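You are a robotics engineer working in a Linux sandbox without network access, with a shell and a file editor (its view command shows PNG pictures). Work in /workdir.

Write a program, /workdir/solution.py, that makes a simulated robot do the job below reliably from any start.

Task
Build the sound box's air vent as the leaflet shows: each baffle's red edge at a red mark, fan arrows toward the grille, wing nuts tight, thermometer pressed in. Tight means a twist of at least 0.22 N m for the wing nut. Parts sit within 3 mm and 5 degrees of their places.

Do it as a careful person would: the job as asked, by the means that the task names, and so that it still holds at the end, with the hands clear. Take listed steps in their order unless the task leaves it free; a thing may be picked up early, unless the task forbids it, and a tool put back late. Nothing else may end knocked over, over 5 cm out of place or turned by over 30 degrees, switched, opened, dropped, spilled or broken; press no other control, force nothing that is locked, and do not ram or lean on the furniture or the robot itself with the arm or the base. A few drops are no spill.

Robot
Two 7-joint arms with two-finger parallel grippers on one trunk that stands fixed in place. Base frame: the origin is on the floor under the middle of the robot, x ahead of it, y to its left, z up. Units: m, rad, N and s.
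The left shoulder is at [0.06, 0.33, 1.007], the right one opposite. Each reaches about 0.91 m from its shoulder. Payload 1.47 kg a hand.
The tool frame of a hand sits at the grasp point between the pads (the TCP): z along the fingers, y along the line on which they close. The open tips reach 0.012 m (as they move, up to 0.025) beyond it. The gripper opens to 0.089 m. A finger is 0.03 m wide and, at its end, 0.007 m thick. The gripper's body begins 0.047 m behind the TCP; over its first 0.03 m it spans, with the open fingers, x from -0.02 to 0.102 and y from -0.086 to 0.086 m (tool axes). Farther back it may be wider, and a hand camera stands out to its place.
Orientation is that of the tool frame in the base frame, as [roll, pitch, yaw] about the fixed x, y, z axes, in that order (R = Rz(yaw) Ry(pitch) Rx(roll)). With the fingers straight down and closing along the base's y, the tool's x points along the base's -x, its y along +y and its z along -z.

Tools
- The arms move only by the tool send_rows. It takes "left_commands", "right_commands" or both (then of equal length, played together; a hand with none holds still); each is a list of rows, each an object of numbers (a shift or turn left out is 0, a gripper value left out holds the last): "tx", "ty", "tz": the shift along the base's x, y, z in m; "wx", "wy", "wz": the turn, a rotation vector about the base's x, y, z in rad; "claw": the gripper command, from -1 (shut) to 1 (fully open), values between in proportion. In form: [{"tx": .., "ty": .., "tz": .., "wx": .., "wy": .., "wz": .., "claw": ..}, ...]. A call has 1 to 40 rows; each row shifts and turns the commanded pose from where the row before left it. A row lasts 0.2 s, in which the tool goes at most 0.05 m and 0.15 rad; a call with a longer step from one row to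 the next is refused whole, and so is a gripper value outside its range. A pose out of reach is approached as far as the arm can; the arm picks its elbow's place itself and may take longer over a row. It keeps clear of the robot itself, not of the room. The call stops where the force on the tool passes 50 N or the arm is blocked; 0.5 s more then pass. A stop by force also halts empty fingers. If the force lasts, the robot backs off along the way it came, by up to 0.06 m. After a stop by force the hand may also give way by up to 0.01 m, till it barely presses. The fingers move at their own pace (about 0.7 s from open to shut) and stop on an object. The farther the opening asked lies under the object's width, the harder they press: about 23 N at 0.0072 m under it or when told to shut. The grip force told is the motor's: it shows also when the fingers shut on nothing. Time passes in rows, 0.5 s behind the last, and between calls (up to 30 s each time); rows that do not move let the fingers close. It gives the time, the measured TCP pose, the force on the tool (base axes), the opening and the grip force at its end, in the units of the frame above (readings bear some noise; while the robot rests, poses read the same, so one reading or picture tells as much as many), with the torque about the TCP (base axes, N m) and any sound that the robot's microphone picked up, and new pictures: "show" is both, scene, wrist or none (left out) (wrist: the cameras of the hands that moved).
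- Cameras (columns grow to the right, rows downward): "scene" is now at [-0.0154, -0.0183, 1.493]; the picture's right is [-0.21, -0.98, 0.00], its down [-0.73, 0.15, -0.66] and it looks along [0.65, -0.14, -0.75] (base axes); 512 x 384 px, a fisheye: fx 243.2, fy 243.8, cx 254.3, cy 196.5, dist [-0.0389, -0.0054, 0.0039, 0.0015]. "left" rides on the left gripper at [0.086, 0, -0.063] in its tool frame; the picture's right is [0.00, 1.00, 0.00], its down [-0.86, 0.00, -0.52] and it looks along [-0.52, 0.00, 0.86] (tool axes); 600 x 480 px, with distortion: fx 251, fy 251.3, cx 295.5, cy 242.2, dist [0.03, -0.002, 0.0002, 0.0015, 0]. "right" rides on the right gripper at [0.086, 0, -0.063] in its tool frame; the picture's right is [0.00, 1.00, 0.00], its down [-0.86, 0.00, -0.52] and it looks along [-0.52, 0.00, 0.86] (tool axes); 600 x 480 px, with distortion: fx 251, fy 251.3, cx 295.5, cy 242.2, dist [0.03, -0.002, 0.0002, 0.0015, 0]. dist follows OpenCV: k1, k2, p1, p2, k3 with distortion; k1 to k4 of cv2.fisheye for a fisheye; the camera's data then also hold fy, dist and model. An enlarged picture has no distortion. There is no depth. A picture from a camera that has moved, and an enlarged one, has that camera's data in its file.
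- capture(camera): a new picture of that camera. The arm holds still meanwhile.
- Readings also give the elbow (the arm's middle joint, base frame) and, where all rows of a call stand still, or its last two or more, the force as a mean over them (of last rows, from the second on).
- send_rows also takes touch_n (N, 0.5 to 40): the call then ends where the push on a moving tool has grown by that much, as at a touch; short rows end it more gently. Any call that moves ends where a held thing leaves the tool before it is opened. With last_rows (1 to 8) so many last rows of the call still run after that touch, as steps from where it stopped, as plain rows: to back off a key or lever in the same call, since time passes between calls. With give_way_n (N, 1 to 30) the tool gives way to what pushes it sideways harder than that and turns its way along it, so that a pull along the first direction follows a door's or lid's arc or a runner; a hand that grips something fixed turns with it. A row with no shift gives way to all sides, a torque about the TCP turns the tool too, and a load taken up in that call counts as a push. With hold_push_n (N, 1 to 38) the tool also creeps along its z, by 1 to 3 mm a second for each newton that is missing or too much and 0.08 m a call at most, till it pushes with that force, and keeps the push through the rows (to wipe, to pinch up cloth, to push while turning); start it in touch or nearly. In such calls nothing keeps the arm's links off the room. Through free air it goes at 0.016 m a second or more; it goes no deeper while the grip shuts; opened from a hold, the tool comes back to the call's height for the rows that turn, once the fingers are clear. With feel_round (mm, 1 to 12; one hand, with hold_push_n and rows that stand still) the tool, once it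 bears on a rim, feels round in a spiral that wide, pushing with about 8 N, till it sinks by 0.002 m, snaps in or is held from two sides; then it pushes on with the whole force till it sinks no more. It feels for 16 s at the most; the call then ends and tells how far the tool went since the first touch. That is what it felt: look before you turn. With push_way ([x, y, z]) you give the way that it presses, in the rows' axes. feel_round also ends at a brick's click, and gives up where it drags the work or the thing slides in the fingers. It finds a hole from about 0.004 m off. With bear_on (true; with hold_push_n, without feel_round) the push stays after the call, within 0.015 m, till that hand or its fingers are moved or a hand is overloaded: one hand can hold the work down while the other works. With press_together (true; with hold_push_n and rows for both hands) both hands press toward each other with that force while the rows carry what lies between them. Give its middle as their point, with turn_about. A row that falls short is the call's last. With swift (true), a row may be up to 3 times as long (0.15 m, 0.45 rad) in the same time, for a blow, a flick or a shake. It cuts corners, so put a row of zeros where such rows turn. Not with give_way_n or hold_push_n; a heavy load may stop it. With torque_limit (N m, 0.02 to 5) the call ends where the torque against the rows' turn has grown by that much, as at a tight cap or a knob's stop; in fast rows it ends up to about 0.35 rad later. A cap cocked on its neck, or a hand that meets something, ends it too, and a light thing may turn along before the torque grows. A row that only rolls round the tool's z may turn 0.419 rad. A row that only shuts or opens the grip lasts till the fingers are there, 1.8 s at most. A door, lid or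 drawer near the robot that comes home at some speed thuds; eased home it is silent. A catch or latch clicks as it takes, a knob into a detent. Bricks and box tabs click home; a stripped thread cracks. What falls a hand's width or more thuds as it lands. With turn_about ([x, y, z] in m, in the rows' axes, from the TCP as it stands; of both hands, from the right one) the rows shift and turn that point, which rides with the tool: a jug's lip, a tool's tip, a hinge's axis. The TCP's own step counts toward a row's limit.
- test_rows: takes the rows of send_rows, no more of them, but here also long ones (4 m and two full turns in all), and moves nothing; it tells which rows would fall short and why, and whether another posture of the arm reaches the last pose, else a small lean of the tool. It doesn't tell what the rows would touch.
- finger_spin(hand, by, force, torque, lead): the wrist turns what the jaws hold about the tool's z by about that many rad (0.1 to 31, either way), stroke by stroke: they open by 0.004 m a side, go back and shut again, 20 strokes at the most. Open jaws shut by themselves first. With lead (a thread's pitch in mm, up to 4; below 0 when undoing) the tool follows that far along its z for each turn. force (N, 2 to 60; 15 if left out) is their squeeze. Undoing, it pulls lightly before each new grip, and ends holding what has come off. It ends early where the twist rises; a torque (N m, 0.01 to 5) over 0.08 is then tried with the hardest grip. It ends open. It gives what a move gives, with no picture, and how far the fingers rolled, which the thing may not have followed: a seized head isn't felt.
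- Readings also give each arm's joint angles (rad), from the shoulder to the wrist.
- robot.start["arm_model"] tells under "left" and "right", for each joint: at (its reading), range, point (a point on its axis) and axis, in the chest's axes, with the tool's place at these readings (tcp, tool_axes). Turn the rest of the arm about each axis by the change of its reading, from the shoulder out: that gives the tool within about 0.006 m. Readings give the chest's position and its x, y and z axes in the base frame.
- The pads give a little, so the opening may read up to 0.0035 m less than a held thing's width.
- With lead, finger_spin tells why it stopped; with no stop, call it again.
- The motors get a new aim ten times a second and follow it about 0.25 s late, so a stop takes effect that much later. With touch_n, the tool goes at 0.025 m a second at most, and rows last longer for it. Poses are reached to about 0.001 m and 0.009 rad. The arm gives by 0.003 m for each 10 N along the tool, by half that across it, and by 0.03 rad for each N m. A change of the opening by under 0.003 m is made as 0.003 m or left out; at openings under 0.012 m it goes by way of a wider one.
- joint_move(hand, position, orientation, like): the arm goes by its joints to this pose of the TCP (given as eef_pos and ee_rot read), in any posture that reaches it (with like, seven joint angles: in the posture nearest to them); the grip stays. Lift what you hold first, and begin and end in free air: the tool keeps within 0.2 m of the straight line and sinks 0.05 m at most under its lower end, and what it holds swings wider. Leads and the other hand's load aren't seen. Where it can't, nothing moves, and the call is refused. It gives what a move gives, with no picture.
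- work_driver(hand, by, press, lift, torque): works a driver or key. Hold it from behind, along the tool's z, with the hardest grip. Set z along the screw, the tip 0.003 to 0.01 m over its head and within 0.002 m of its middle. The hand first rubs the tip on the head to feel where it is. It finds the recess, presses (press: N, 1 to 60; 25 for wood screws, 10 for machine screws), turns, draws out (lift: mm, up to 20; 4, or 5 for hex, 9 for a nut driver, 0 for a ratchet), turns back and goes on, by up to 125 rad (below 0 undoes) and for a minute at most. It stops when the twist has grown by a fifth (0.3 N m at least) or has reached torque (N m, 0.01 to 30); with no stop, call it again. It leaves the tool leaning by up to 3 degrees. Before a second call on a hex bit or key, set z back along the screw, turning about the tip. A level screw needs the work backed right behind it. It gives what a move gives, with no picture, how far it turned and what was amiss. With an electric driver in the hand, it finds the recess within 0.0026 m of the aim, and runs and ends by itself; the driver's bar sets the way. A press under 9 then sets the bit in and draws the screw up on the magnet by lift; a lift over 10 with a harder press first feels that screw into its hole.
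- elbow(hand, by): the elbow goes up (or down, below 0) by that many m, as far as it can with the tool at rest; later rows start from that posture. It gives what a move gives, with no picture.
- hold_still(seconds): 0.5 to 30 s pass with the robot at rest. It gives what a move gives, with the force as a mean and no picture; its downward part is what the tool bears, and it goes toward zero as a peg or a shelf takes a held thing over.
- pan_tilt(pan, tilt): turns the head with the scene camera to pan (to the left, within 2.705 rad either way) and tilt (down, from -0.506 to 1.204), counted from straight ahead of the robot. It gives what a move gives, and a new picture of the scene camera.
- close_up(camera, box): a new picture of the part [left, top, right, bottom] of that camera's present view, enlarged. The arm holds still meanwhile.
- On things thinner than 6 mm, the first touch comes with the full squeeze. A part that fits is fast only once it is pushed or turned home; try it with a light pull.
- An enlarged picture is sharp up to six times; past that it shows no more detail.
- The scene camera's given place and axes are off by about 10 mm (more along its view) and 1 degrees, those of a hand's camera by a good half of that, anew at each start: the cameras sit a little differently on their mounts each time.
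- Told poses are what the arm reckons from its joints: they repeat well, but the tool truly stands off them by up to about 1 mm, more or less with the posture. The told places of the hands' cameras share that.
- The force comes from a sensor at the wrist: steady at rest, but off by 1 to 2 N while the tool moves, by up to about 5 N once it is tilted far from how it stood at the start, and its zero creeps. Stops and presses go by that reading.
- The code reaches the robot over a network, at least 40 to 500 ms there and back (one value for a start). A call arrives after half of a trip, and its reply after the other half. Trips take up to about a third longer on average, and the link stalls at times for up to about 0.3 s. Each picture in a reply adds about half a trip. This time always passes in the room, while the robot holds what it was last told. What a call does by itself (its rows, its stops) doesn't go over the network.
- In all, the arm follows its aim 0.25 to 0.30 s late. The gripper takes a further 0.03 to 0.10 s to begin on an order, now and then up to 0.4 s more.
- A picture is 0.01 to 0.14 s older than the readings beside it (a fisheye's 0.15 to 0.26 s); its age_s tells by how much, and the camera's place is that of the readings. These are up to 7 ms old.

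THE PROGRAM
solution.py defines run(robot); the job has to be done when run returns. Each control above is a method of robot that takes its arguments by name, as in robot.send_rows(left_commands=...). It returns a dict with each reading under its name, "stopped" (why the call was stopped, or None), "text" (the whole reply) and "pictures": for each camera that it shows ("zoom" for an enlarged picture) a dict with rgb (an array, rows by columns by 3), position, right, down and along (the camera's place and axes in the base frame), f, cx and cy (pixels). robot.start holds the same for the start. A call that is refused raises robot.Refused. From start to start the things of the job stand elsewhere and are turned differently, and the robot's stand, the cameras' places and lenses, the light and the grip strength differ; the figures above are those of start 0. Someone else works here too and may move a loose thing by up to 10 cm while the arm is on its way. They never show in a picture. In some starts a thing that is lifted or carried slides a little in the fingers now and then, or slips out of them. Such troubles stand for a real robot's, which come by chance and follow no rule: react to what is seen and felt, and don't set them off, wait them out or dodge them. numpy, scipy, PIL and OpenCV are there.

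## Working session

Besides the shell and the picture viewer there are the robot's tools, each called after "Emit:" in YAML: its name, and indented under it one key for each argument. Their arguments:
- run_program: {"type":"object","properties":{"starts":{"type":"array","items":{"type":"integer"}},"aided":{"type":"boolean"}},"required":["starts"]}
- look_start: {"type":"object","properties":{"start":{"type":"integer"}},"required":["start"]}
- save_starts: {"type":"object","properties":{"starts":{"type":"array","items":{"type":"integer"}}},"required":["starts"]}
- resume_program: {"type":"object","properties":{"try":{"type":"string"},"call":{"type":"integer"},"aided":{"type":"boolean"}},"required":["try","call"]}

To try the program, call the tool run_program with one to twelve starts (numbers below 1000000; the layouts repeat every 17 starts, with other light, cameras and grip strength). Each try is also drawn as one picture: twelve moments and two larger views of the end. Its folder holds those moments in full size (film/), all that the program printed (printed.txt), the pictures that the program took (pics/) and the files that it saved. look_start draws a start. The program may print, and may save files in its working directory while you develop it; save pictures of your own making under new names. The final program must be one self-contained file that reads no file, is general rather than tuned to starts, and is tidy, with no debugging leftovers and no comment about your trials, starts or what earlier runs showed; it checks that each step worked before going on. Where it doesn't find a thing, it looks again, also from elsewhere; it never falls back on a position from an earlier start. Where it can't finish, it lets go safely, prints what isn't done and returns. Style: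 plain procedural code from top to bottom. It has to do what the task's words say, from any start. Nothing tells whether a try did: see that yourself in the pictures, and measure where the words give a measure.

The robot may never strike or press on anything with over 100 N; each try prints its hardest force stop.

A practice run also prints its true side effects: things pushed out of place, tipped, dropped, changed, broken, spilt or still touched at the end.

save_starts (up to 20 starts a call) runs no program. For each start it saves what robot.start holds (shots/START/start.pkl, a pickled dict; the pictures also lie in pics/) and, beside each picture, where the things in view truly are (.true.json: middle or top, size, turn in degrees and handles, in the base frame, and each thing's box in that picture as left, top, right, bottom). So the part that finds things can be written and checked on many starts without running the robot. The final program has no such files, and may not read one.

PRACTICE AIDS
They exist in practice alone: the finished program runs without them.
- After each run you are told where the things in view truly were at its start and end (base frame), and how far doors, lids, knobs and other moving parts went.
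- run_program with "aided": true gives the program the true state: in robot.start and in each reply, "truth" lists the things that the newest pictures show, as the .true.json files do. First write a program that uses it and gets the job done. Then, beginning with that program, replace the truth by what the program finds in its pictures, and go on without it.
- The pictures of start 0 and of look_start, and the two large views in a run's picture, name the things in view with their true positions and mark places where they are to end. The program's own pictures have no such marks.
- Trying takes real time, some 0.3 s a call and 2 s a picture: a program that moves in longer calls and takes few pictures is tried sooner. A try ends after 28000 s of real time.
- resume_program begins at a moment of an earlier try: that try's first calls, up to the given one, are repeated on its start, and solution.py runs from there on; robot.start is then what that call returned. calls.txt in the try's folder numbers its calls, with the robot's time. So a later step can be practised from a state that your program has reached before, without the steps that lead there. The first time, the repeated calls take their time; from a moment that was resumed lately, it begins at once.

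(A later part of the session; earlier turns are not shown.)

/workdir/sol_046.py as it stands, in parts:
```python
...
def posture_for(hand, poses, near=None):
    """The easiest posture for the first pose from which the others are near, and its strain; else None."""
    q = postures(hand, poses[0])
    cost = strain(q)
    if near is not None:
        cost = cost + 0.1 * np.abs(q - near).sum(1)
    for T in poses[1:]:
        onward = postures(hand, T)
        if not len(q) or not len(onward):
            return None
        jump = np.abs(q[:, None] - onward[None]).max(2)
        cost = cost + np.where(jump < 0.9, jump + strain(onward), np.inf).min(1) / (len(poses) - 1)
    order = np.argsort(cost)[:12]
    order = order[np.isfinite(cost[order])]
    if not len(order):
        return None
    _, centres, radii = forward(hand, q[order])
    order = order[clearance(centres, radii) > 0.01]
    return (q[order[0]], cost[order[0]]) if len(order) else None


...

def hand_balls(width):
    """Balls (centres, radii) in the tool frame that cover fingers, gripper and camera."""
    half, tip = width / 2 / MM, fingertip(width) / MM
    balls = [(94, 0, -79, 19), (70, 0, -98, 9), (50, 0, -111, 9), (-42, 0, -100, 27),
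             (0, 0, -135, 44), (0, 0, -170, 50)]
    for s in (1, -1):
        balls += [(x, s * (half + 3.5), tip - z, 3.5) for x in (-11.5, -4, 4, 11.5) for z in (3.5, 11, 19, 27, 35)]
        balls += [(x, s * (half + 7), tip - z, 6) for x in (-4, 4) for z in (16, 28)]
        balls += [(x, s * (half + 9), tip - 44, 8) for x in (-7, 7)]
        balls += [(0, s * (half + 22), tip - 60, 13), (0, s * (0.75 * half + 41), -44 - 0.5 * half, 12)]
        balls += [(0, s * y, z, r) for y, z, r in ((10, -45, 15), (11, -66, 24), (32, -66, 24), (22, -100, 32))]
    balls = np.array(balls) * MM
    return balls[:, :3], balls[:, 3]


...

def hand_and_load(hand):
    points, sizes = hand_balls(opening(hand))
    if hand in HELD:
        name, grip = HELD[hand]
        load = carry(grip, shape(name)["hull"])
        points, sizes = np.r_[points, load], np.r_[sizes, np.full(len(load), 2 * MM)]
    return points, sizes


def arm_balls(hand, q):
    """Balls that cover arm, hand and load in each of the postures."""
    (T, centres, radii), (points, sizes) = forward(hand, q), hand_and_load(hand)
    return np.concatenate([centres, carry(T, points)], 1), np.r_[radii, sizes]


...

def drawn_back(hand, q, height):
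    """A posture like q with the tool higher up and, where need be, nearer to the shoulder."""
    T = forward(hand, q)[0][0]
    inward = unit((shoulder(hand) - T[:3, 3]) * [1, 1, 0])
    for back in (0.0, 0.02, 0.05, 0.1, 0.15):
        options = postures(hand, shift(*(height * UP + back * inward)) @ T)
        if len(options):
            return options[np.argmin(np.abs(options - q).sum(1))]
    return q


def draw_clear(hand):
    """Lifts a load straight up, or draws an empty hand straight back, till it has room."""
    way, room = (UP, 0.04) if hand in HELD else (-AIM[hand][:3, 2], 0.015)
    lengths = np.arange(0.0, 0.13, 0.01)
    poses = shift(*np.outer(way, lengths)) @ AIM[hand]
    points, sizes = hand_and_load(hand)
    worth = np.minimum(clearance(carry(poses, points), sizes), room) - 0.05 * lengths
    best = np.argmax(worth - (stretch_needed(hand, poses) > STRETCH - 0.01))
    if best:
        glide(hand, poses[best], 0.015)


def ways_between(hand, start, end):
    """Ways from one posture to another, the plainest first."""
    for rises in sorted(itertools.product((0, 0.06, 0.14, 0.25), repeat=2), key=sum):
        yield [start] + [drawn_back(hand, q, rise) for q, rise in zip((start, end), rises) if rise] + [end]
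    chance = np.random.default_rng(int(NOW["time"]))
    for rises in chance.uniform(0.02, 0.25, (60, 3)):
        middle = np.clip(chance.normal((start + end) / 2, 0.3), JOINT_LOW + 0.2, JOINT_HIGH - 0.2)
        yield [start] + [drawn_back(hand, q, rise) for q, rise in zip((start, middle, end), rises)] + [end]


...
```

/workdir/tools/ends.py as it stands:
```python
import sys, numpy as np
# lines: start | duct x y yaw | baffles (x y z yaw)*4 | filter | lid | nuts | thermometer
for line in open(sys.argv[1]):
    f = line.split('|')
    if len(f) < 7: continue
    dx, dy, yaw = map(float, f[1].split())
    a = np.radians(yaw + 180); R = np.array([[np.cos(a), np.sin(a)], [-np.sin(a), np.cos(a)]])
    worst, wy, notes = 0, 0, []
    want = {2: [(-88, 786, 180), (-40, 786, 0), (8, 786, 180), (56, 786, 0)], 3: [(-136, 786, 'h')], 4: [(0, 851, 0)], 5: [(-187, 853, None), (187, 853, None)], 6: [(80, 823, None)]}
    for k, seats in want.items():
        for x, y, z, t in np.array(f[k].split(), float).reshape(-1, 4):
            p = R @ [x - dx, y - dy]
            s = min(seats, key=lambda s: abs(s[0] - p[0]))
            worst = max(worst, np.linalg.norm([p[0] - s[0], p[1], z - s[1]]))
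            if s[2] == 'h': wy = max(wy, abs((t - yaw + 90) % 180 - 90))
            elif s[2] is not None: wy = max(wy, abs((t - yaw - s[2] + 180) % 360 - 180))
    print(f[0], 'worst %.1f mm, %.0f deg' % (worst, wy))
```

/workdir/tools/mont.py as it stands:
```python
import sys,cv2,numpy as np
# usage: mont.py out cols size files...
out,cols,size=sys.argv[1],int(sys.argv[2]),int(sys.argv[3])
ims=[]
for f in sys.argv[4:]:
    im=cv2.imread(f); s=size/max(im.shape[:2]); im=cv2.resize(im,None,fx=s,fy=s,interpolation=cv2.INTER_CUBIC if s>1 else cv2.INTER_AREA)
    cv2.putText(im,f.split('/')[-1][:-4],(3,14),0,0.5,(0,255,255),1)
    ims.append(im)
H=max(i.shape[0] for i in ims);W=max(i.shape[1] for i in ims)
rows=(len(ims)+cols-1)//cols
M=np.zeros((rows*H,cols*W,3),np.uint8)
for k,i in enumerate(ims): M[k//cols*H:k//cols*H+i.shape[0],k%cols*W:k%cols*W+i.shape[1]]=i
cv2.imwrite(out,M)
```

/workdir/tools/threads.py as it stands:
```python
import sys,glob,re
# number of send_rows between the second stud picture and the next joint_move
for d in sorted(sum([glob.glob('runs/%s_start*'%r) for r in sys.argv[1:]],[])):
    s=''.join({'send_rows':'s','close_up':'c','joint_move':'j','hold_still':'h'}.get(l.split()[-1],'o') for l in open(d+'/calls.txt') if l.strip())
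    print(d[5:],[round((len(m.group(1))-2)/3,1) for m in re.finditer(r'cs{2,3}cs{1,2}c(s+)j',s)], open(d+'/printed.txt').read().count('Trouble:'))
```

Emit:
run_program:
  starts: [137,138,139]
  aided: false

```text
start 137: the program ran to its end; ended at 1279 s after 636 calls; force stops 0; side effects: none; picture: runs/049_start137/film.png
truly, at the start (base frame, m): plywood duct middle [0.581, -0.095, 0.79], turned -87.0 degrees; green grille middle [0.408, -0.412, 0.781], turned -89.0 degrees; fan middle [0.357, -0.592, 0.776], turned 136.0 degrees; baffle board middle [0.447, 0.319, 0.781], turned -78.0 degrees; baffle board middle [0.458, 0.271, 0.781], turned -78.0 degrees; baffle board middle [0.468, 0.222, 0.781], turned -78.0 degrees; baffle board middle [0.479, 0.173, 0.781], turned -78.0 degrees; dust filter middle [0.407, -0.352, 0.781], turned -89.0 degrees; duct lid middle [0.352, -0.094, 0.746], turned -91.0 degrees; wing nut middle [0.624, -0.345, 0.799], turned 8.0 degrees; wing nut middle [0.631, -0.399, 0.799], turned 8.0 degrees; dial thermometer middle [0.525, -0.541, 0.742], turned 26.0 degrees; baffle holder middle [0.463, 0.246, 0.741], turned -78.0 degrees; fan holder middle [0.408, -0.417, 0.741], turned -89.0 degrees; wing nut holder middle [0.632, -0.404, 0.762], turned -82.0 degrees
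truly, at the end (base frame, m): plywood duct middle [0.6, -0.086, 0.79], turned -90.0 degrees; baffle board middle [0.602, -0.03, 0.786], turned -90.0 degrees; baffle board middle [0.6, -0.126, 0.786], turned -90.0 degrees; baffle board middle [0.6, -0.078, 0.786], turned 90.0 degrees; baffle board middle [0.6, -0.175, 0.786], turned 90.0 degrees; dust filter middle [0.6, -0.222, 0.786], turned -90.0 degrees; duct lid middle [0.601, -0.086, 0.851], turned -90.0 degrees; wing nut middle [0.601, 0.101, 0.853], turned 175.0 degrees; wing nut middle [0.6, -0.273, 0.853], turned 58.0 degrees; dial thermometer middle [0.601, -0.006, 0.823], turned -99.0 degrees; fan holder middle [0.408, -0.417, 0.741], turned -89.0 degrees
Trouble: the right arm was stopped: stopped (right hand): the held thing left the tool; the commanded pose is now the measured one
Trouble: the thermometer does not sit in its place
The air vent is built.

start 138: the program ran to its end; ended at 1012 s after 575 calls; force stops 0; side effects: none; picture: runs/049_start138/film.png
truly, at the start (base frame, m): plywood duct middle [0.645, -0.036, 0.79], turned -104.0 degrees; green grille middle [0.522, -0.385, 0.781], turned -95.0 degrees; fan middle [0.516, -0.45, 0.78], turned 85.0 degrees; baffle board middle [0.548, 0.39, 0.781], turned -114.0 degrees; baffle board middle [0.528, 0.344, 0.781], turned -114.0 degrees; baffle board middle [0.508, 0.299, 0.781], turned -114.0 degrees; baffle board middle [0.488, 0.253, 0.781], turned -114.0 degrees; dust filter middle [0.528, -0.326, 0.781], turned -95.0 degrees; duct lid middle [0.435, -0.01, 0.746], turned -90.0 degrees; wing nut middle [0.657, -0.315, 0.799], turned -6.0 degrees; wing nut middle [0.65, -0.37, 0.799], turned -6.0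 degrees; dial thermometer middle [0.8, -0.312, 0.742], turned 174.0 degrees; baffle holder middle [0.518, 0.321, 0.741], turned -114.0 degrees; fan holder middle [0.522, -0.39, 0.741], turned -95.0 degrees; wing nut holder middle [0.65, -0.374, 0.762], turned -96.0 degrees
truly, at the end (base frame, m): plywood duct middle [0.646, -0.036, 0.79], turned -105.0 degrees; baffle board middle [0.624, -0.122, 0.786], turned 75.0 degrees; baffle board middle [0.649, -0.029, 0.786], turned 75.0 degrees; baffle board middle [0.636, -0.076, 0.786], turned -105.0 degrees; baffle board middle [0.661, 0.018, 0.786], turned -105.0 degrees; dust filter middle [0.612, -0.168, 0.786], turned -105.0 degrees; duct lid middle [0.645, -0.036, 0.851], turned -105.0 degrees; wing nut middle [0.693, 0.145, 0.853], turned 132.0 degrees; wing nut middle [0.598, -0.217, 0.853], turned -157.0 degrees; dial thermometer middle [0.665, 0.041, 0.823], turned 82.0 degrees; fan holder middle [0.522, -0.39, 0.741], turned -95.0 degrees
Trouble: the baffle slipped out of the fingers
The air vent is built.

start 139: the program ran to its end; ended at 1017 s after 505 calls; force stops 0; side effects: none; picture: runs/049_start139/film.png
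truly, at the start (base frame, m): plywood duct middle [0.6, -0.144, 0.79], turned -72.0 degrees; green grille middle [0.426, -0.479, 0.781], turned -77.0 degrees; fan middle [0.58, -0.653, 0.776], turned 86.0 degrees; baffle board middle [0.521, 0.313, 0.781], turned -79.0 degrees; baffle board middle [0.531, 0.264, 0.781], turned -79.0 degrees; baffle board middle [0.54, 0.215, 0.781], turned -79.0 degrees; baffle board middle [0.549, 0.165, 0.781], turned -79.0 degrees; dust filter middle [0.412, -0.421, 0.781], turned -77.0 degrees; duct lid middle [0.396, -0.134, 0.746], turned -93.0 degrees; wing nut middle [0.591, -0.414, 0.799], turned 6.0 degrees; wing nut middle [0.596, -0.468, 0.799], turned 6.0 degrees; dial thermometer middle [0.708, -0.434, 0.742], turned 43.0 degrees; baffle holder middle [0.535, 0.239, 0.741], turned -79.0 degrees; fan holder middle [0.428, -0.484, 0.741], turned -77.0 degrees
truly, at the end (base frame, m): plywood duct middle [0.601, -0.143, 0.79], turned -72.0 degrees; baffle board middle [0.583, -0.091, 0.786], turned -72.0 degrees; baffle board middle [0.614, -0.182, 0.786], turned -72.0 degrees; baffle board middle [0.599, -0.135, 0.786], turned 108.0 degrees; baffle board middle [0.629, -0.227, 0.786], turned 108.0 degrees; duct lid middle [0.601, -0.143, 0.851], turned -72.0 degrees; wing nut middle [0.658, -0.321, 0.853], turned -106.0 degrees; wing nut middle [0.544, 0.035, 0.853], turned -111.0 degrees; dial thermometer middle [0.577, -0.067, 0.823], turned 17.0 degrees; fan holder middle [0.427, -0.484, 0.741], turned -77.0 degrees; wing nut holder middle [0.597, -0.473, 0.762], turned -84.0 degrees
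The air vent is built.
```

```bash
cd /workdir && cat > /tmp/ends49.txt <<'EOF'
137|600 -86 -90|602 -30 786 -90 600 -126 786 -90 600 -78 786 90 600 -175 786 90|600 -222 786 -90|601 -86 851 -90|601 101 853 0 600 -273 853 0|601 -6 823 0
138|646 -36 -105|624 -122 786 75 649 -29 786 75 636 -76 786 -105 661 18 786 -105|612 -168 786 -105|645 -36 851 -105|693 145 853 0 598 -217 853 0|665 41 823 0
139|601 -143 -72|583 -91 786 -72 614 -182 786 -72 599 -135 786 108 629 -227 786 108||601 -143 851 -72|658 -321 853 0 544 35 853 0|577 -67 823 0
EOF
python3 tools/ends.py /tmp/ends49.txt; python3 tools/inside.py 049 /tmp/ends49.txt; python3 tools/threads.py 049
python3 - <<'EOF'
import json,glob
for s in (137,138):
    print(s)
    for j in sorted(glob.glob(f'runs/049_start{s}/pics/*.json')):
        c=json.load(open(j))
        if int(j.split('/')[-1][:3])>95: print(j.split('/')[-1][:5],*[round(v*100) for v in c['position']],end=' | ')
    print()
EOF
```

```text
137 worst 2.0 mm, 0 deg
138 worst 1.7 mm, 0 deg
139 worst 1.4 mm, 0 deg
049_start137 [1.7, 1.7] 2
049_start138 [1.7, 5.0] 1
049_start139 [1.7, 1.7] 0
137
098_z 51 -35 94 | 109_z 69 -22 102 | 110_z 69 -22 102 | 111_z 26 69 109 | 112_z -1 -1 149 | 118_z 69 -22 93 | 127_z 31 -64 95 | 139_z 66 2 102 | 140_z 66 2 102 | 141_z 26 69 109 | 142_z -1 -1 149 | 148_z 65 2 94 | 156_z 49 -41 96 | 166_z 65 6 104 | 167_z 65 6 104 | 168_z 26 69 109 | 169_z -1 -1 149 | 175_z 65 6 95 | 183_z 38 15 94 | 193_z 69 -18 102 | 194_z 69 -18 102 | 195_z 26 69 109 | 196_z -1 -1 149 | 202_z 69 -17 93 | 210_z 36 20 94 | 220_z 69 -8 101 | 221_z 69 -8 101 | 222_z 26 69 109 | 223_z -1 -1 149 | 229_z 69 -8 92 | 238_z 48 28 96 | 247_z 63 -13 104 | 248_z 63 -13 104 | 249_z 26 69 109 | 250_z -1 -1 149 | 256_z 61 -13 95 | 266_z 52 34 94 | 275_z 65 -3 102 | 276_z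 65 -3 102 | 277_z 26 -69 109 | 278_z -1 -1 149 | 284_z 65 -3 93 | 293_z 35 -18 89 | 303_z -1 -1 149 | 304_z 58 -18 99 | 305_z 26 69 109 | 306_z -1 -1 149 | 311_z 59 -18 98 | 318_z 69 -34 94 | 328_z 63 12 100 | 331_z 61 1 97 | 333_z 50 15 97 | 350_z 50 4 101 | 420_z 66 9 99 | 428_z 69 -39 94 | 436_z 60 -34 100 | 440_z 60 -34 97 | 442_z 58 -17 97 | 455_z 60 -37 101 | 521_z 63 -21 99 | 527_z 59 -69 85 | 542_s -1 -1 149 | 543_z -1 -1 149 | 544_z -1 -1 149 | 545_z -1 -1 149 | 546_z -1 -1 149 | 547_z -1 -1 149 | 548_z -1 -1 149 | 553_z 51 -33 98 | 556_z 49 -48 103 | 559_z 41 -61 99 | 566_z 58 -42 98 | 569_z 54 -56 103 | 572_z 45 -68 99 | 577_z 65 -47 98 | 580_z 60 -61 103 | 583_z 51 -73 99 | 590_z 49 -48 98 | 593_z 42 -61 103 | 596_z 31 -71 99 | 602_z 60 -33 101 | 605_z 60 -43 103 | 609_z 54 -57 99 | 615_z 58 -64 82 | 626_z 59 -4 107 | 627_z 59 -4 107 | 628_z 26 69 109 | 629_z -1 -1 149 | 647_z 66 -2 95 | 653_s -1 -1 149 | 654_z -1 -1 149 | 655_z -1 -1 149 | 656_z -1 -1 149 | 657_z -1 -1 149 | 658_z -1 -1 149 | 659_z -1 -1 149 | 665_z 47 10 98 | 668_z 57 -1 103 | 671_z 61 -11 101 | 681_z 69 -1 96 | 
138
103_z 63 -34 94 | 114_z 71 -20 102 | 115_z 71 -20 102 | 116_z 26 69 109 | 117_z -1 -1 149 | 123_z 71 -19 93 | 132_z 63 -46 91 | 142_z 57 9 99 | 143_z 57 9 99 | 144_z 26 69 109 | 145_z -1 -1 149 | 151_z 56 9 90 | 160_z 53 -39 97 | 170_z 72 10 105 | 171_z 72 10 105 | 172_z 26 69 109 | 173_z -1 -1 149 | 179_z 70 10 95 | 189_z 52 40 97 | 199_z 68 -14 105 | 200_z 68 -14 105 | 201_z 26 -69 109 | 202_z -1 -1 149 | 208_z 67 -13 95 | 217_z 47 37 96 | 227_z 72 -5 104 | 228_z 72 -5 104 | 229_z 26 -69 109 | 230_z -1 -1 149 | 242_s -1 -1 149 | 243_z -1 -1 149 | 244_z -1 -1 149 | 245_z -1 -1 149 | 246_z -1 -1 149 | 247_z -1 -1 149 | 248_z -1 -1 149 | 255_z 55 8 99 | 258_z 64 -3 103 | 261_z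 67 -13 101 | 269_z 54 28 96 | 277_z 68 -9 104 | 278_z 68 -9 104 | 280_z 26 -69 109 | 281_z -1 -1 149 | 286_z 67 -9 94 | 293_z 53 23 96 | 303_z 71 0 103 | 304_z 71 0 103 | 305_z 26 -69 109 | 306_z -1 -1 149 | 312_z 71 0 94 | 323_z 43 6 90 | 334_z -1 -1 149 | 335_z 66 4 100 | 336_z 26 69 109 | 337_z -1 -1 149 | 342_z 66 4 98 | 349_z 72 -32 94 | 374_z 48 -6 88 | 383_z 75 13 100 | 386_z 64 7 97 | 388_z 70 23 97 | 402_z 77 13 101 | 466_z 75 8 98 | 474_z 71 -38 94 | 482_z 61 -16 99 | 486_z 61 -32 97 | 488_z 58 -15 97 | 511_z 58 -30 101 | 579_z 68 -19 99 | 586_z 78 -19 88 | 598_z 63 7 106 | 599_z 63 7 106 | 600_z 26 69 109 | 601_z -1 -1 149 | 619_z 70 -2 97 | 
```

View /workdir/pics/m.png

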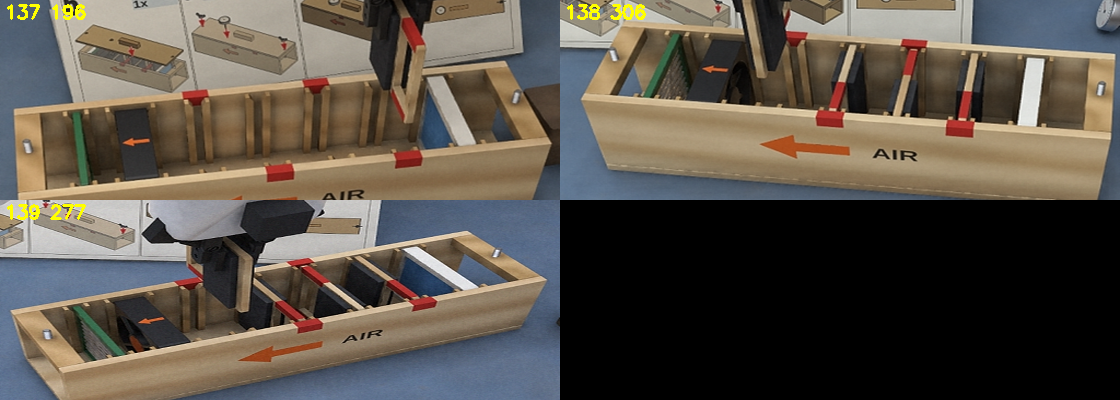

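View /workdir/runs/049_start137/film.png

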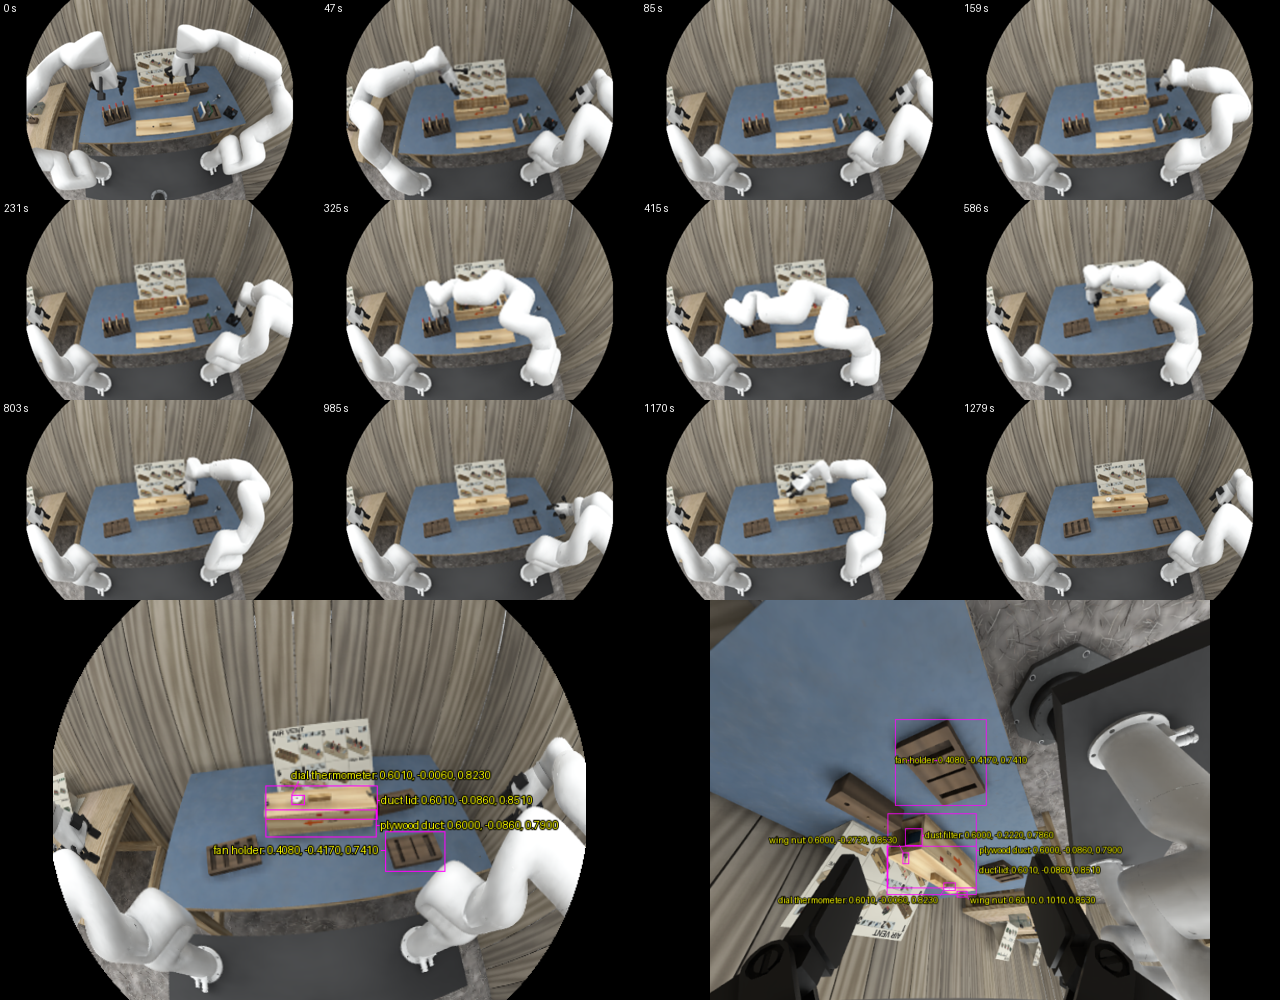

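```bash
cd /workdir && P=runs/049_start137/pics; python3 - <<'EOF'
import cv2
P='runs/049_start137/pics/'
for n in ('542','653'):
    im=cv2.imread(P+n+'_scene.png')[100:240,170:357]
    im=cv2.resize(im,None,fx=3,fy=3,interpolation=cv2.INTER_CUBIC)
    for x in range(0,561,60): cv2.line(im,(x,0),(x,420),(255,255,0),1)
    for y in range(0,420,60): cv2.line(im,(0,y),(561,y),(255,255,0),1)
    cv2.imwrite('/tmp/s%s.png'%n,im)
EOF
python3 tools/mont.py pics/m2.png 3 540 /tmp/s542.png /tmp/s653.png $P/615_zoom.png $P/626_zoom.png $P/627_zoom.png $P/629_zoom.png $P/647_zoom.png $P/668_zoom.png $P/681_zoom.png; awk '$1>=568' runs/049_start137/calls.txt | tr '\n' ';'; sed -n 1786,1806p solution.py
```

```text
568 1148.5 s send_rows;569 1149.9 s send_rows;570 1152.2 s send_rows;571 1153.8 s send_rows;572 1156.5 s joint_move;573 1158.9 s joint_move;574 1160.1 s joint_move;575 1161.3 s hold_still;576 1161.6 s close_up;577 1162.1 s close_up;578 1162.4 s close_up;579 1162.8 s close_up;580 1169.7 s send_rows;581 1175.2 s send_rows;582 1176.3 s send_rows;583 1178.1 s send_rows;584 1179.3 s joint_move;585 1180.5 s hold_still;586 1181.8 s send_rows;587 1183.4 s send_rows;588 1184.5 s joint_move;589 1188.4 s joint_move;590 1189.5 s joint_move;591 1190.7 s hold_still;592 1194.8 s send_rows;593 1201.6 s send_rows;594 1202.9 s send_rows;595 1204.5 s send_rows;596 1204.7 s close_up;597 1207.6 s joint_move;598 1210.1 s joint_move;599 1211.3 s hold_still;600 1212.3 s joint_move;601 1213.5 s hold_still;602 1214.7 s pan_tilt;603 1215.0 s close_up;604 1215.5 s close_up;605 1215.9 s close_up;606 1216.3 s close_up;607 1216.7 s close_up;608 1217.1 s close_up;609 1230.5 s joint_move;610 1231.7 s hold_still;611 1234.7 s joint_move;612 1236.7 s joint_move;613 1238.0 s hold_still;614 1238.2 s close_up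;615 1240.3 s joint_move;616 1241.5 s hold_still;617 1241.8 s close_up;618 1243.8 s joint_move;619 1245.1 s hold_still;620 1245.3 s close_up;621 1250.0 s joint_move;622 1251.2 s hold_still;623 1252.7 s send_rows;624 1255.1 s joint_move;625 1256.4 s hold_still;626 1260.6 s send_rows;627 1267.4 s send_rows;628 1268.5 s send_rows;629 1270.3 s send_rows;630 1270.5 s close_up;631 1272.9 s joint_move;632 1275.4 s joint_move;633 1276.6 s hold_still;634 1277.6 s joint_move;635 1278.8 s hold_still;def reach_for(name, point, leans, step=np.zeros(3)):
    """Takes shut fingers above a point of a thing, with room for a step. Gives the hand and its pose there, or None."""
    tips = combine(shift(*point), turn("z", np.arange(0, 360, 30)), turn("x", leans), pointing_down(np.arange(0, 360, 90)),
                   shift(z=-fingertip(0.0)))
    options = []
    for hand in HANDS:
        costs = np.mean([grasp_cost(hand, name, shift(*part) @ PLACE[name], inverse(PLACE[name]) @ tips, 0.0, 0.0, LIFT)
                         for part in np.linspace(0 * step, step, 6)], 0)
        costs += 0.7 * failures_at(tips) + np.abs(tips[:, :3, 0] @ unit(step)) + 2 * np.any(step) * np.abs(tips[:, 2, 0])
        options += [(cost, hand, tip) for cost, tip in zip(costs, tips) if np.isfinite(cost)]
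    for _, hand, at in sorted(options, key=lambda option: option[0]):
        poses = [shift(z=LIFT) @ at, at, shift(*step) @ at]
        found = posture_for(hand, poses)
        if found and found[1] < 1.5 + 5 * np.linalg.norm(step):
            park(OTHER[hand])
            jaws(hand, 0.0)
            go_near(hand, poses)
            return hand, at
    return None, None
```

View /workdir/pics/m2.png

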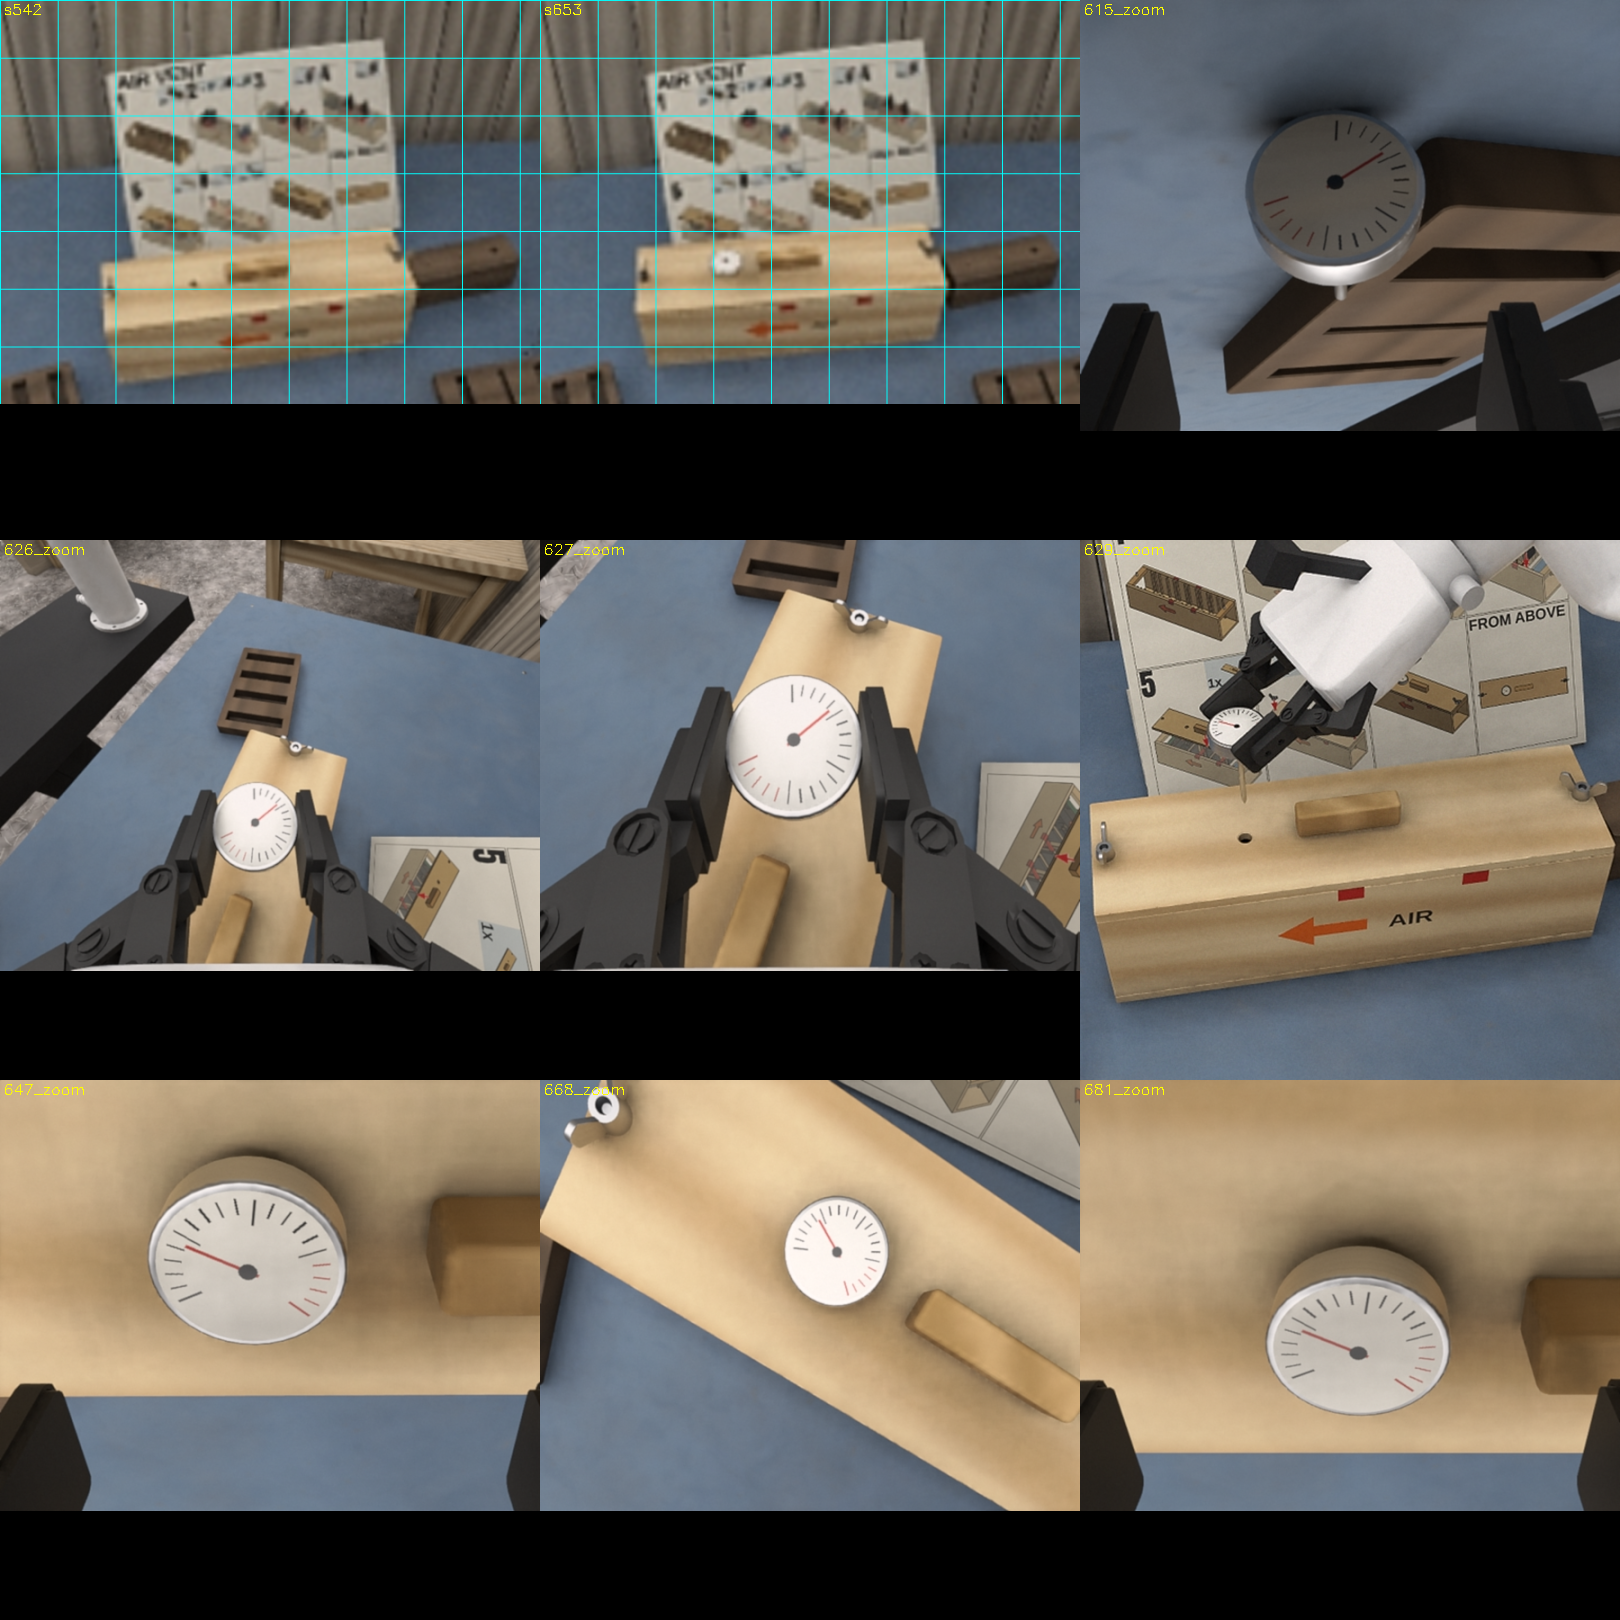

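```bash
cd /workdir && cat > solution.py <<'EOF'
def run(robot):
    print(robot.start["text"][:900])
    r = robot.close_up(camera="scene", box=[170, 100, 357, 240])
    for t in r.get("truth", []):
        if t["name"] in ("plywood duct", "dial thermometer"):
            print(t["name"], t["centre"], t["yaw"], t["tilt"])
EOF
```

```text
(no output)
```

Emit:
resume_program:
  try: "049_start137"
  call: 587
  aided: true

```text
start 137: the program ran to its end; ended at 1183 s after 1 calls; force stops 0; side effects: none; picture: runs/050_start137/film.png
truly, at the start (base frame, m): plywood duct middle [0.581, -0.095, 0.79], turned -87.0 degrees; green grille middle [0.408, -0.412, 0.781], turned -89.0 degrees; fan middle [0.357, -0.592, 0.776], turned 136.0 degrees; baffle board middle [0.447, 0.319, 0.781], turned -78.0 degrees; baffle board middle [0.458, 0.271, 0.781], turned -78.0 degrees; baffle board middle [0.468, 0.222, 0.781], turned -78.0 degrees; baffle board middle [0.479, 0.173, 0.781], turned -78.0 degrees; dust filter middle [0.407, -0.352, 0.781], turned -89.0 degrees; duct lid middle [0.352, -0.094, 0.746], turned -91.0 degrees; wing nut middle [0.624, -0.345, 0.799], turned 8.0 degrees; wing nut middle [0.631, -0.399, 0.799], turned 8.0 degrees; dial thermometer middle [0.525, -0.541, 0.742], turned 26.0 degrees; baffle holder middle [0.463, 0.246, 0.741], turned -78.0 degrees; fan holder middle [0.408, -0.417, 0.741], turned -89.0 degrees; wing nut holder middle [0.632, -0.404, 0.762], turned -82.0 degrees
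truly, at the end (base frame, m): plywood duct middle [0.599, -0.087, 0.79], turned -90.0 degrees; baffle board middle [0.599, -0.031, 0.786], turned -90.0 degrees; baffle board middle [0.599, -0.127, 0.786], turned -90.0 degrees; baffle board middle [0.599, -0.079, 0.786], turned 90.0 degrees; baffle board middle [0.599, -0.175, 0.786], turned 90.0 degrees; duct lid middle [0.599, -0.087, 0.851], turned -90.0 degrees; wing nut middle [0.598, 0.1, 0.853], turned 175.0 degrees; wing nut middle [0.599, -0.274, 0.853], turned 59.0 degrees; dial thermometer middle [0.599, -0.007, 0.824], turned -100.0 degrees; leaflet middle [0.826, -0.129, 0.863], turned -82.0 degrees; wing nut holder middle [0.632, -0.404, 0.762], turned -82.0 degrees; baffle holder middle [0.463, 0.246, 0.741], turned -78.0 degrees; fan holder middle [0.408, -0.417, 0.741], turned -89.0 degrees
time: 1182.5
left_eef_pos: [0.2998, 0.6, 1.0596]
left_ee_rot: [-3.14, 0.349, 2.005]
left_contact_force: [-0.6, -1.8, 1.4]
left_wrist_torque: [0.32, -0.04, 0.02]
left_grip_width: 0.0884
left_grasp_force: 0.0
left_joint angles: [-0.972, -0.255, -0.058, 2.039, 0.272, 1.559, 0.949]
left_elbow: [0.045, 0.3129, 1.304]
right_eef_pos: [0.6049, -0.0812, 0.902]
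right_ee_rot: [-3.123, -1.054, 1.955]
right_contact_force: [0.2, 0.0, -0.2]
right_wrist_torque: [0.02, 0.05, 0.04]
right_grip_width: 0.0
right_grasp_force: 22.4
right_joint angles: [0.016, 0.749, 0.103, 1.407, 0.915, 1.494, -2.189]
right_elbow: [0.2981, -0.321, 1.1862]
right joints allow a turn about the tool's z of: [5.236, -0.873]
chest position: [-0.0001, 0.0001, 1.007]
chest axes: [[1.0, 0.0, 0.0], [0.0, 1.0, 0.0], [0.0, 0.0, 1.0]]
head pan, tilt: [-0.119, 0.85]
stopped in row 3 (right hand): the held thing left the tool; the commanded 
plywood duct [0.599, -0.087, 0.79] -90.0 0
dial thermometer [0.599, -0.007, 0.824] -100.0 0
```

```bash
cd /workdir && cp solution.py probe.py && cp sol_046.py solution.py; python3 - <<'EOF'
s=open('/workdir/sol_046.py').read()
for n in ['jaws','hand_balls','clearance','hand_and_load','arm_balls','freedom','joint_move','swing','drawn_back','draw_clear','ways_between','travel','park']:
    i=s.find('\ndef %s('%n); j=s.find('\n\n\n',i+1); print(s[i:j])
EOF
```

```text
def jaws(hand, width):
    send(hand, [{"claw": float(np.clip(width / 0.0444 - 1.0, -1.0, 1.0))}])

def hand_balls(width):
    """Balls (centres, radii) in the tool frame that cover fingers, gripper and camera."""
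    half, tip = width / 2 / MM, fingertip(width) / MM
    balls = [(94, 0, -79, 19), (70, 0, -98, 9), (50, 0, -111, 9), (-42, 0, -100, 27),
             (0, 0, -135, 44), (0, 0, -170, 50)]
    for s in (1, -1):
        balls += [(x, s * (half + 3.5), tip - z, 3.5) for x in (-11.5, -4, 4, 11.5) for z in (3.5, 11, 19, 27, 35)]
        balls += [(x, s * (half + 7), tip - z, 6) for x in (-4, 4) for z in (16, 28)]
        balls += [(x, s * (half + 9), tip - 44, 8) for x in (-7, 7)]
        balls += [(0, s * (half + 22), tip - 60, 13), (0, s * (0.75 * half + 41), -44 - 0.5 * half, 12)]
        balls += [(0, s * y, z, r) for y, z, r in ((10, -45, 15), (11, -66, 24), (32, -66, 24), (22, -100, 32))]
    balls = np.array(balls) * MM
    return balls[:, :3], balls[:, 3]

def clearance(centres, radii, skip=()):
    """For each set of balls (k, n, 3): the least gap to the table and to the things on it."""
    gap = np.full(len(centres), ROOMY) if "table" in skip else (centres[..., 2] - radii).min(1) - TABLE
    carried = [name for name, _ in HELD.values()]
    for name, T in PLACE.items():
        if name not in skip and name not in carried:
            gap = np.minimum(gap, gap_to(name, T, centres, radii))
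    return gap

def hand_and_load(hand):
    points, sizes = hand_balls(opening(hand))
    if hand in HELD:
        name, grip = HELD[hand]
        load = carry(grip, shape(name)["hull"])
        points, sizes = np.r_[points, load], np.r_[sizes, np.full(len(load), 2 * MM)]
    return points, sizes

def arm_balls(hand, q):
    """Balls that cover arm, hand and load in each of the postures."""
    (T, centres, radii), (points, sizes) = forward(hand, q), hand_and_load(hand)
    return np.concatenate([centres, carry(T, points)], 1), np.r_[radii, sizes]

def freedom(hand, way):
    """What share of the wanted room the arm has on a way through postures. Near its ends less is wanted."""
    q = np.concatenate([np.linspace(a, b, int(np.abs(b - a).max() / 0.06) + 8) for a, b in zip(way, way[1:])])
    gap = np.minimum(clearance(*arm_balls(hand, q)), arms_gap(hand, q, joints(OTHER[hand])))
    tcp = forward(hand, q)[0][:, :3, 3]
    for share in (1.0, 0.7, 0.5, 0.3):
        wanted = [gap[k] - 0.25 * abs(gap[k]) + 0.1 * share ** 2 * np.linalg.norm(tcp - tcp[k], axis=1) for k in (0, -1)]
        if np.all(gap >= np.minimum(np.min(wanted, 0), 0.025 * share)):
            return share
    return 0.0

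def joint_move(hand, end):
    """Moves the arm by its joints. Tells whether the robot took the order."""
    T = forward(hand, end)[0][0]
    try:
        reply = call("joint_move", hand=hand, position=T[:3, 3].tolist(), like=end.tolist(),
                     orientation=Rotation.from_matrix(T[:3, :3]).as_euler("xyz").tolist())
    except NOW["robot"].Refused:
        return False
    if reply["stopped"]:
        rest()
        AIM[hand] = tool(hand)
        raise Trouble("the %s arm was stopped: %s" % (hand, reply["stopped"]))
    AIM[hand] = T
    return True

def swing(hand, end):
    """Follows the straight way in the joints, in pieces that bow only a little."""
    start = joints(hand)
    line = forward(hand, np.linspace(start, end, 13))[0][:, :3, 3]
    bow = line - np.linspace(line[0], line[-1], 13)
    if np.linalg.norm(bow, axis=1).max() > 0.1 or bow[:, 2].min() < -0.03 or not joint_move(hand, end):
        if np.abs(end - start).max() < 0.1:
            raise Trouble("the %s arm found no way" % hand)
        swing(hand, (start + end) / 2)
        swing(hand, end)

def drawn_back(hand, q, height):
    """A posture like q with the tool higher up and, where need be, nearer to the shoulder."""
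    T = forward(hand, q)[0][0]
    inward = unit((shoulder(hand) - T[:3, 3]) * [1, 1, 0])
    for back in (0.0, 0.02, 0.05, 0.1, 0.15):
        options = postures(hand, shift(*(height * UP + back * inward)) @ T)
        if len(options):
            return options[np.argmin(np.abs(options - q).sum(1))]
    return q

def draw_clear(hand):
    """Lifts a load straight up, or draws an empty hand straight back, till it has room."""
    way, room = (UP, 0.04) if hand in HELD else (-AIM[hand][:3, 2], 0.015)
    lengths = np.arange(0.0, 0.13, 0.01)
    poses = shift(*np.outer(way, lengths)) @ AIM[hand]
    points, sizes = hand_and_load(hand)
    worth = np.minimum(clearance(carry(poses, points), sizes), room) - 0.05 * lengths
    best = np.argmax(worth - (stretch_needed(hand, poses) > STRETCH - 0.01))
    if best:
        glide(hand, poses[best], 0.015)

def ways_between(hand, start, end):
    """Ways from one posture to another, the plainest first."""
    for rises in sorted(itertools.product((0, 0.06, 0.14, 0.25), repeat=2), key=sum):
        yield [start] + [drawn_back(hand, q, rise) for q, rise in zip((start, end), rises) if rise] + [end]
    chance = np.random.default_rng(int(NOW["time"]))
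    for rises in chance.uniform(0.02, 0.25, (60, 3)):
        middle = np.clip(chance.normal((start + end) / 2, 0.3), JOINT_LOW + 0.2, JOINT_HIGH - 0.2)
        yield [start] + [drawn_back(hand, q, rise) for q, rise in zip((start, middle, end), rises)] + [end]

def travel(hand, end):
    """Takes the arm to a posture through free air."""
    if np.abs(joints(hand) - end).max() < 0.01:
        return
    draw_clear(hand)
    best, most = None, 0.0
    for way in ways_between(hand, joints(hand), end):
        share = freedom(hand, way)
        if share > most:
            best, most = way, share
        if most == 1.0:
            break
    if not best:
        raise Trouble("no free way for the %s arm" % hand)
    for q in best[1:]:
        swing(hand, q)
    rest()

def park(hand):
    """Takes the arm to its own side, out of the way, with its camera looking toward the middle of the table."""
    q = postures(hand, shift(0.30, 0.60 * SIDE[hand], 1.06) @ pointing_down(115.0 * SIDE[hand]) @ turn("y", -20.0))
    travel(hand, q[np.argmin(strain(q))])
    if hand not in HELD and opening(hand) < 0.085:
        jaws(hand, 0.089)
```

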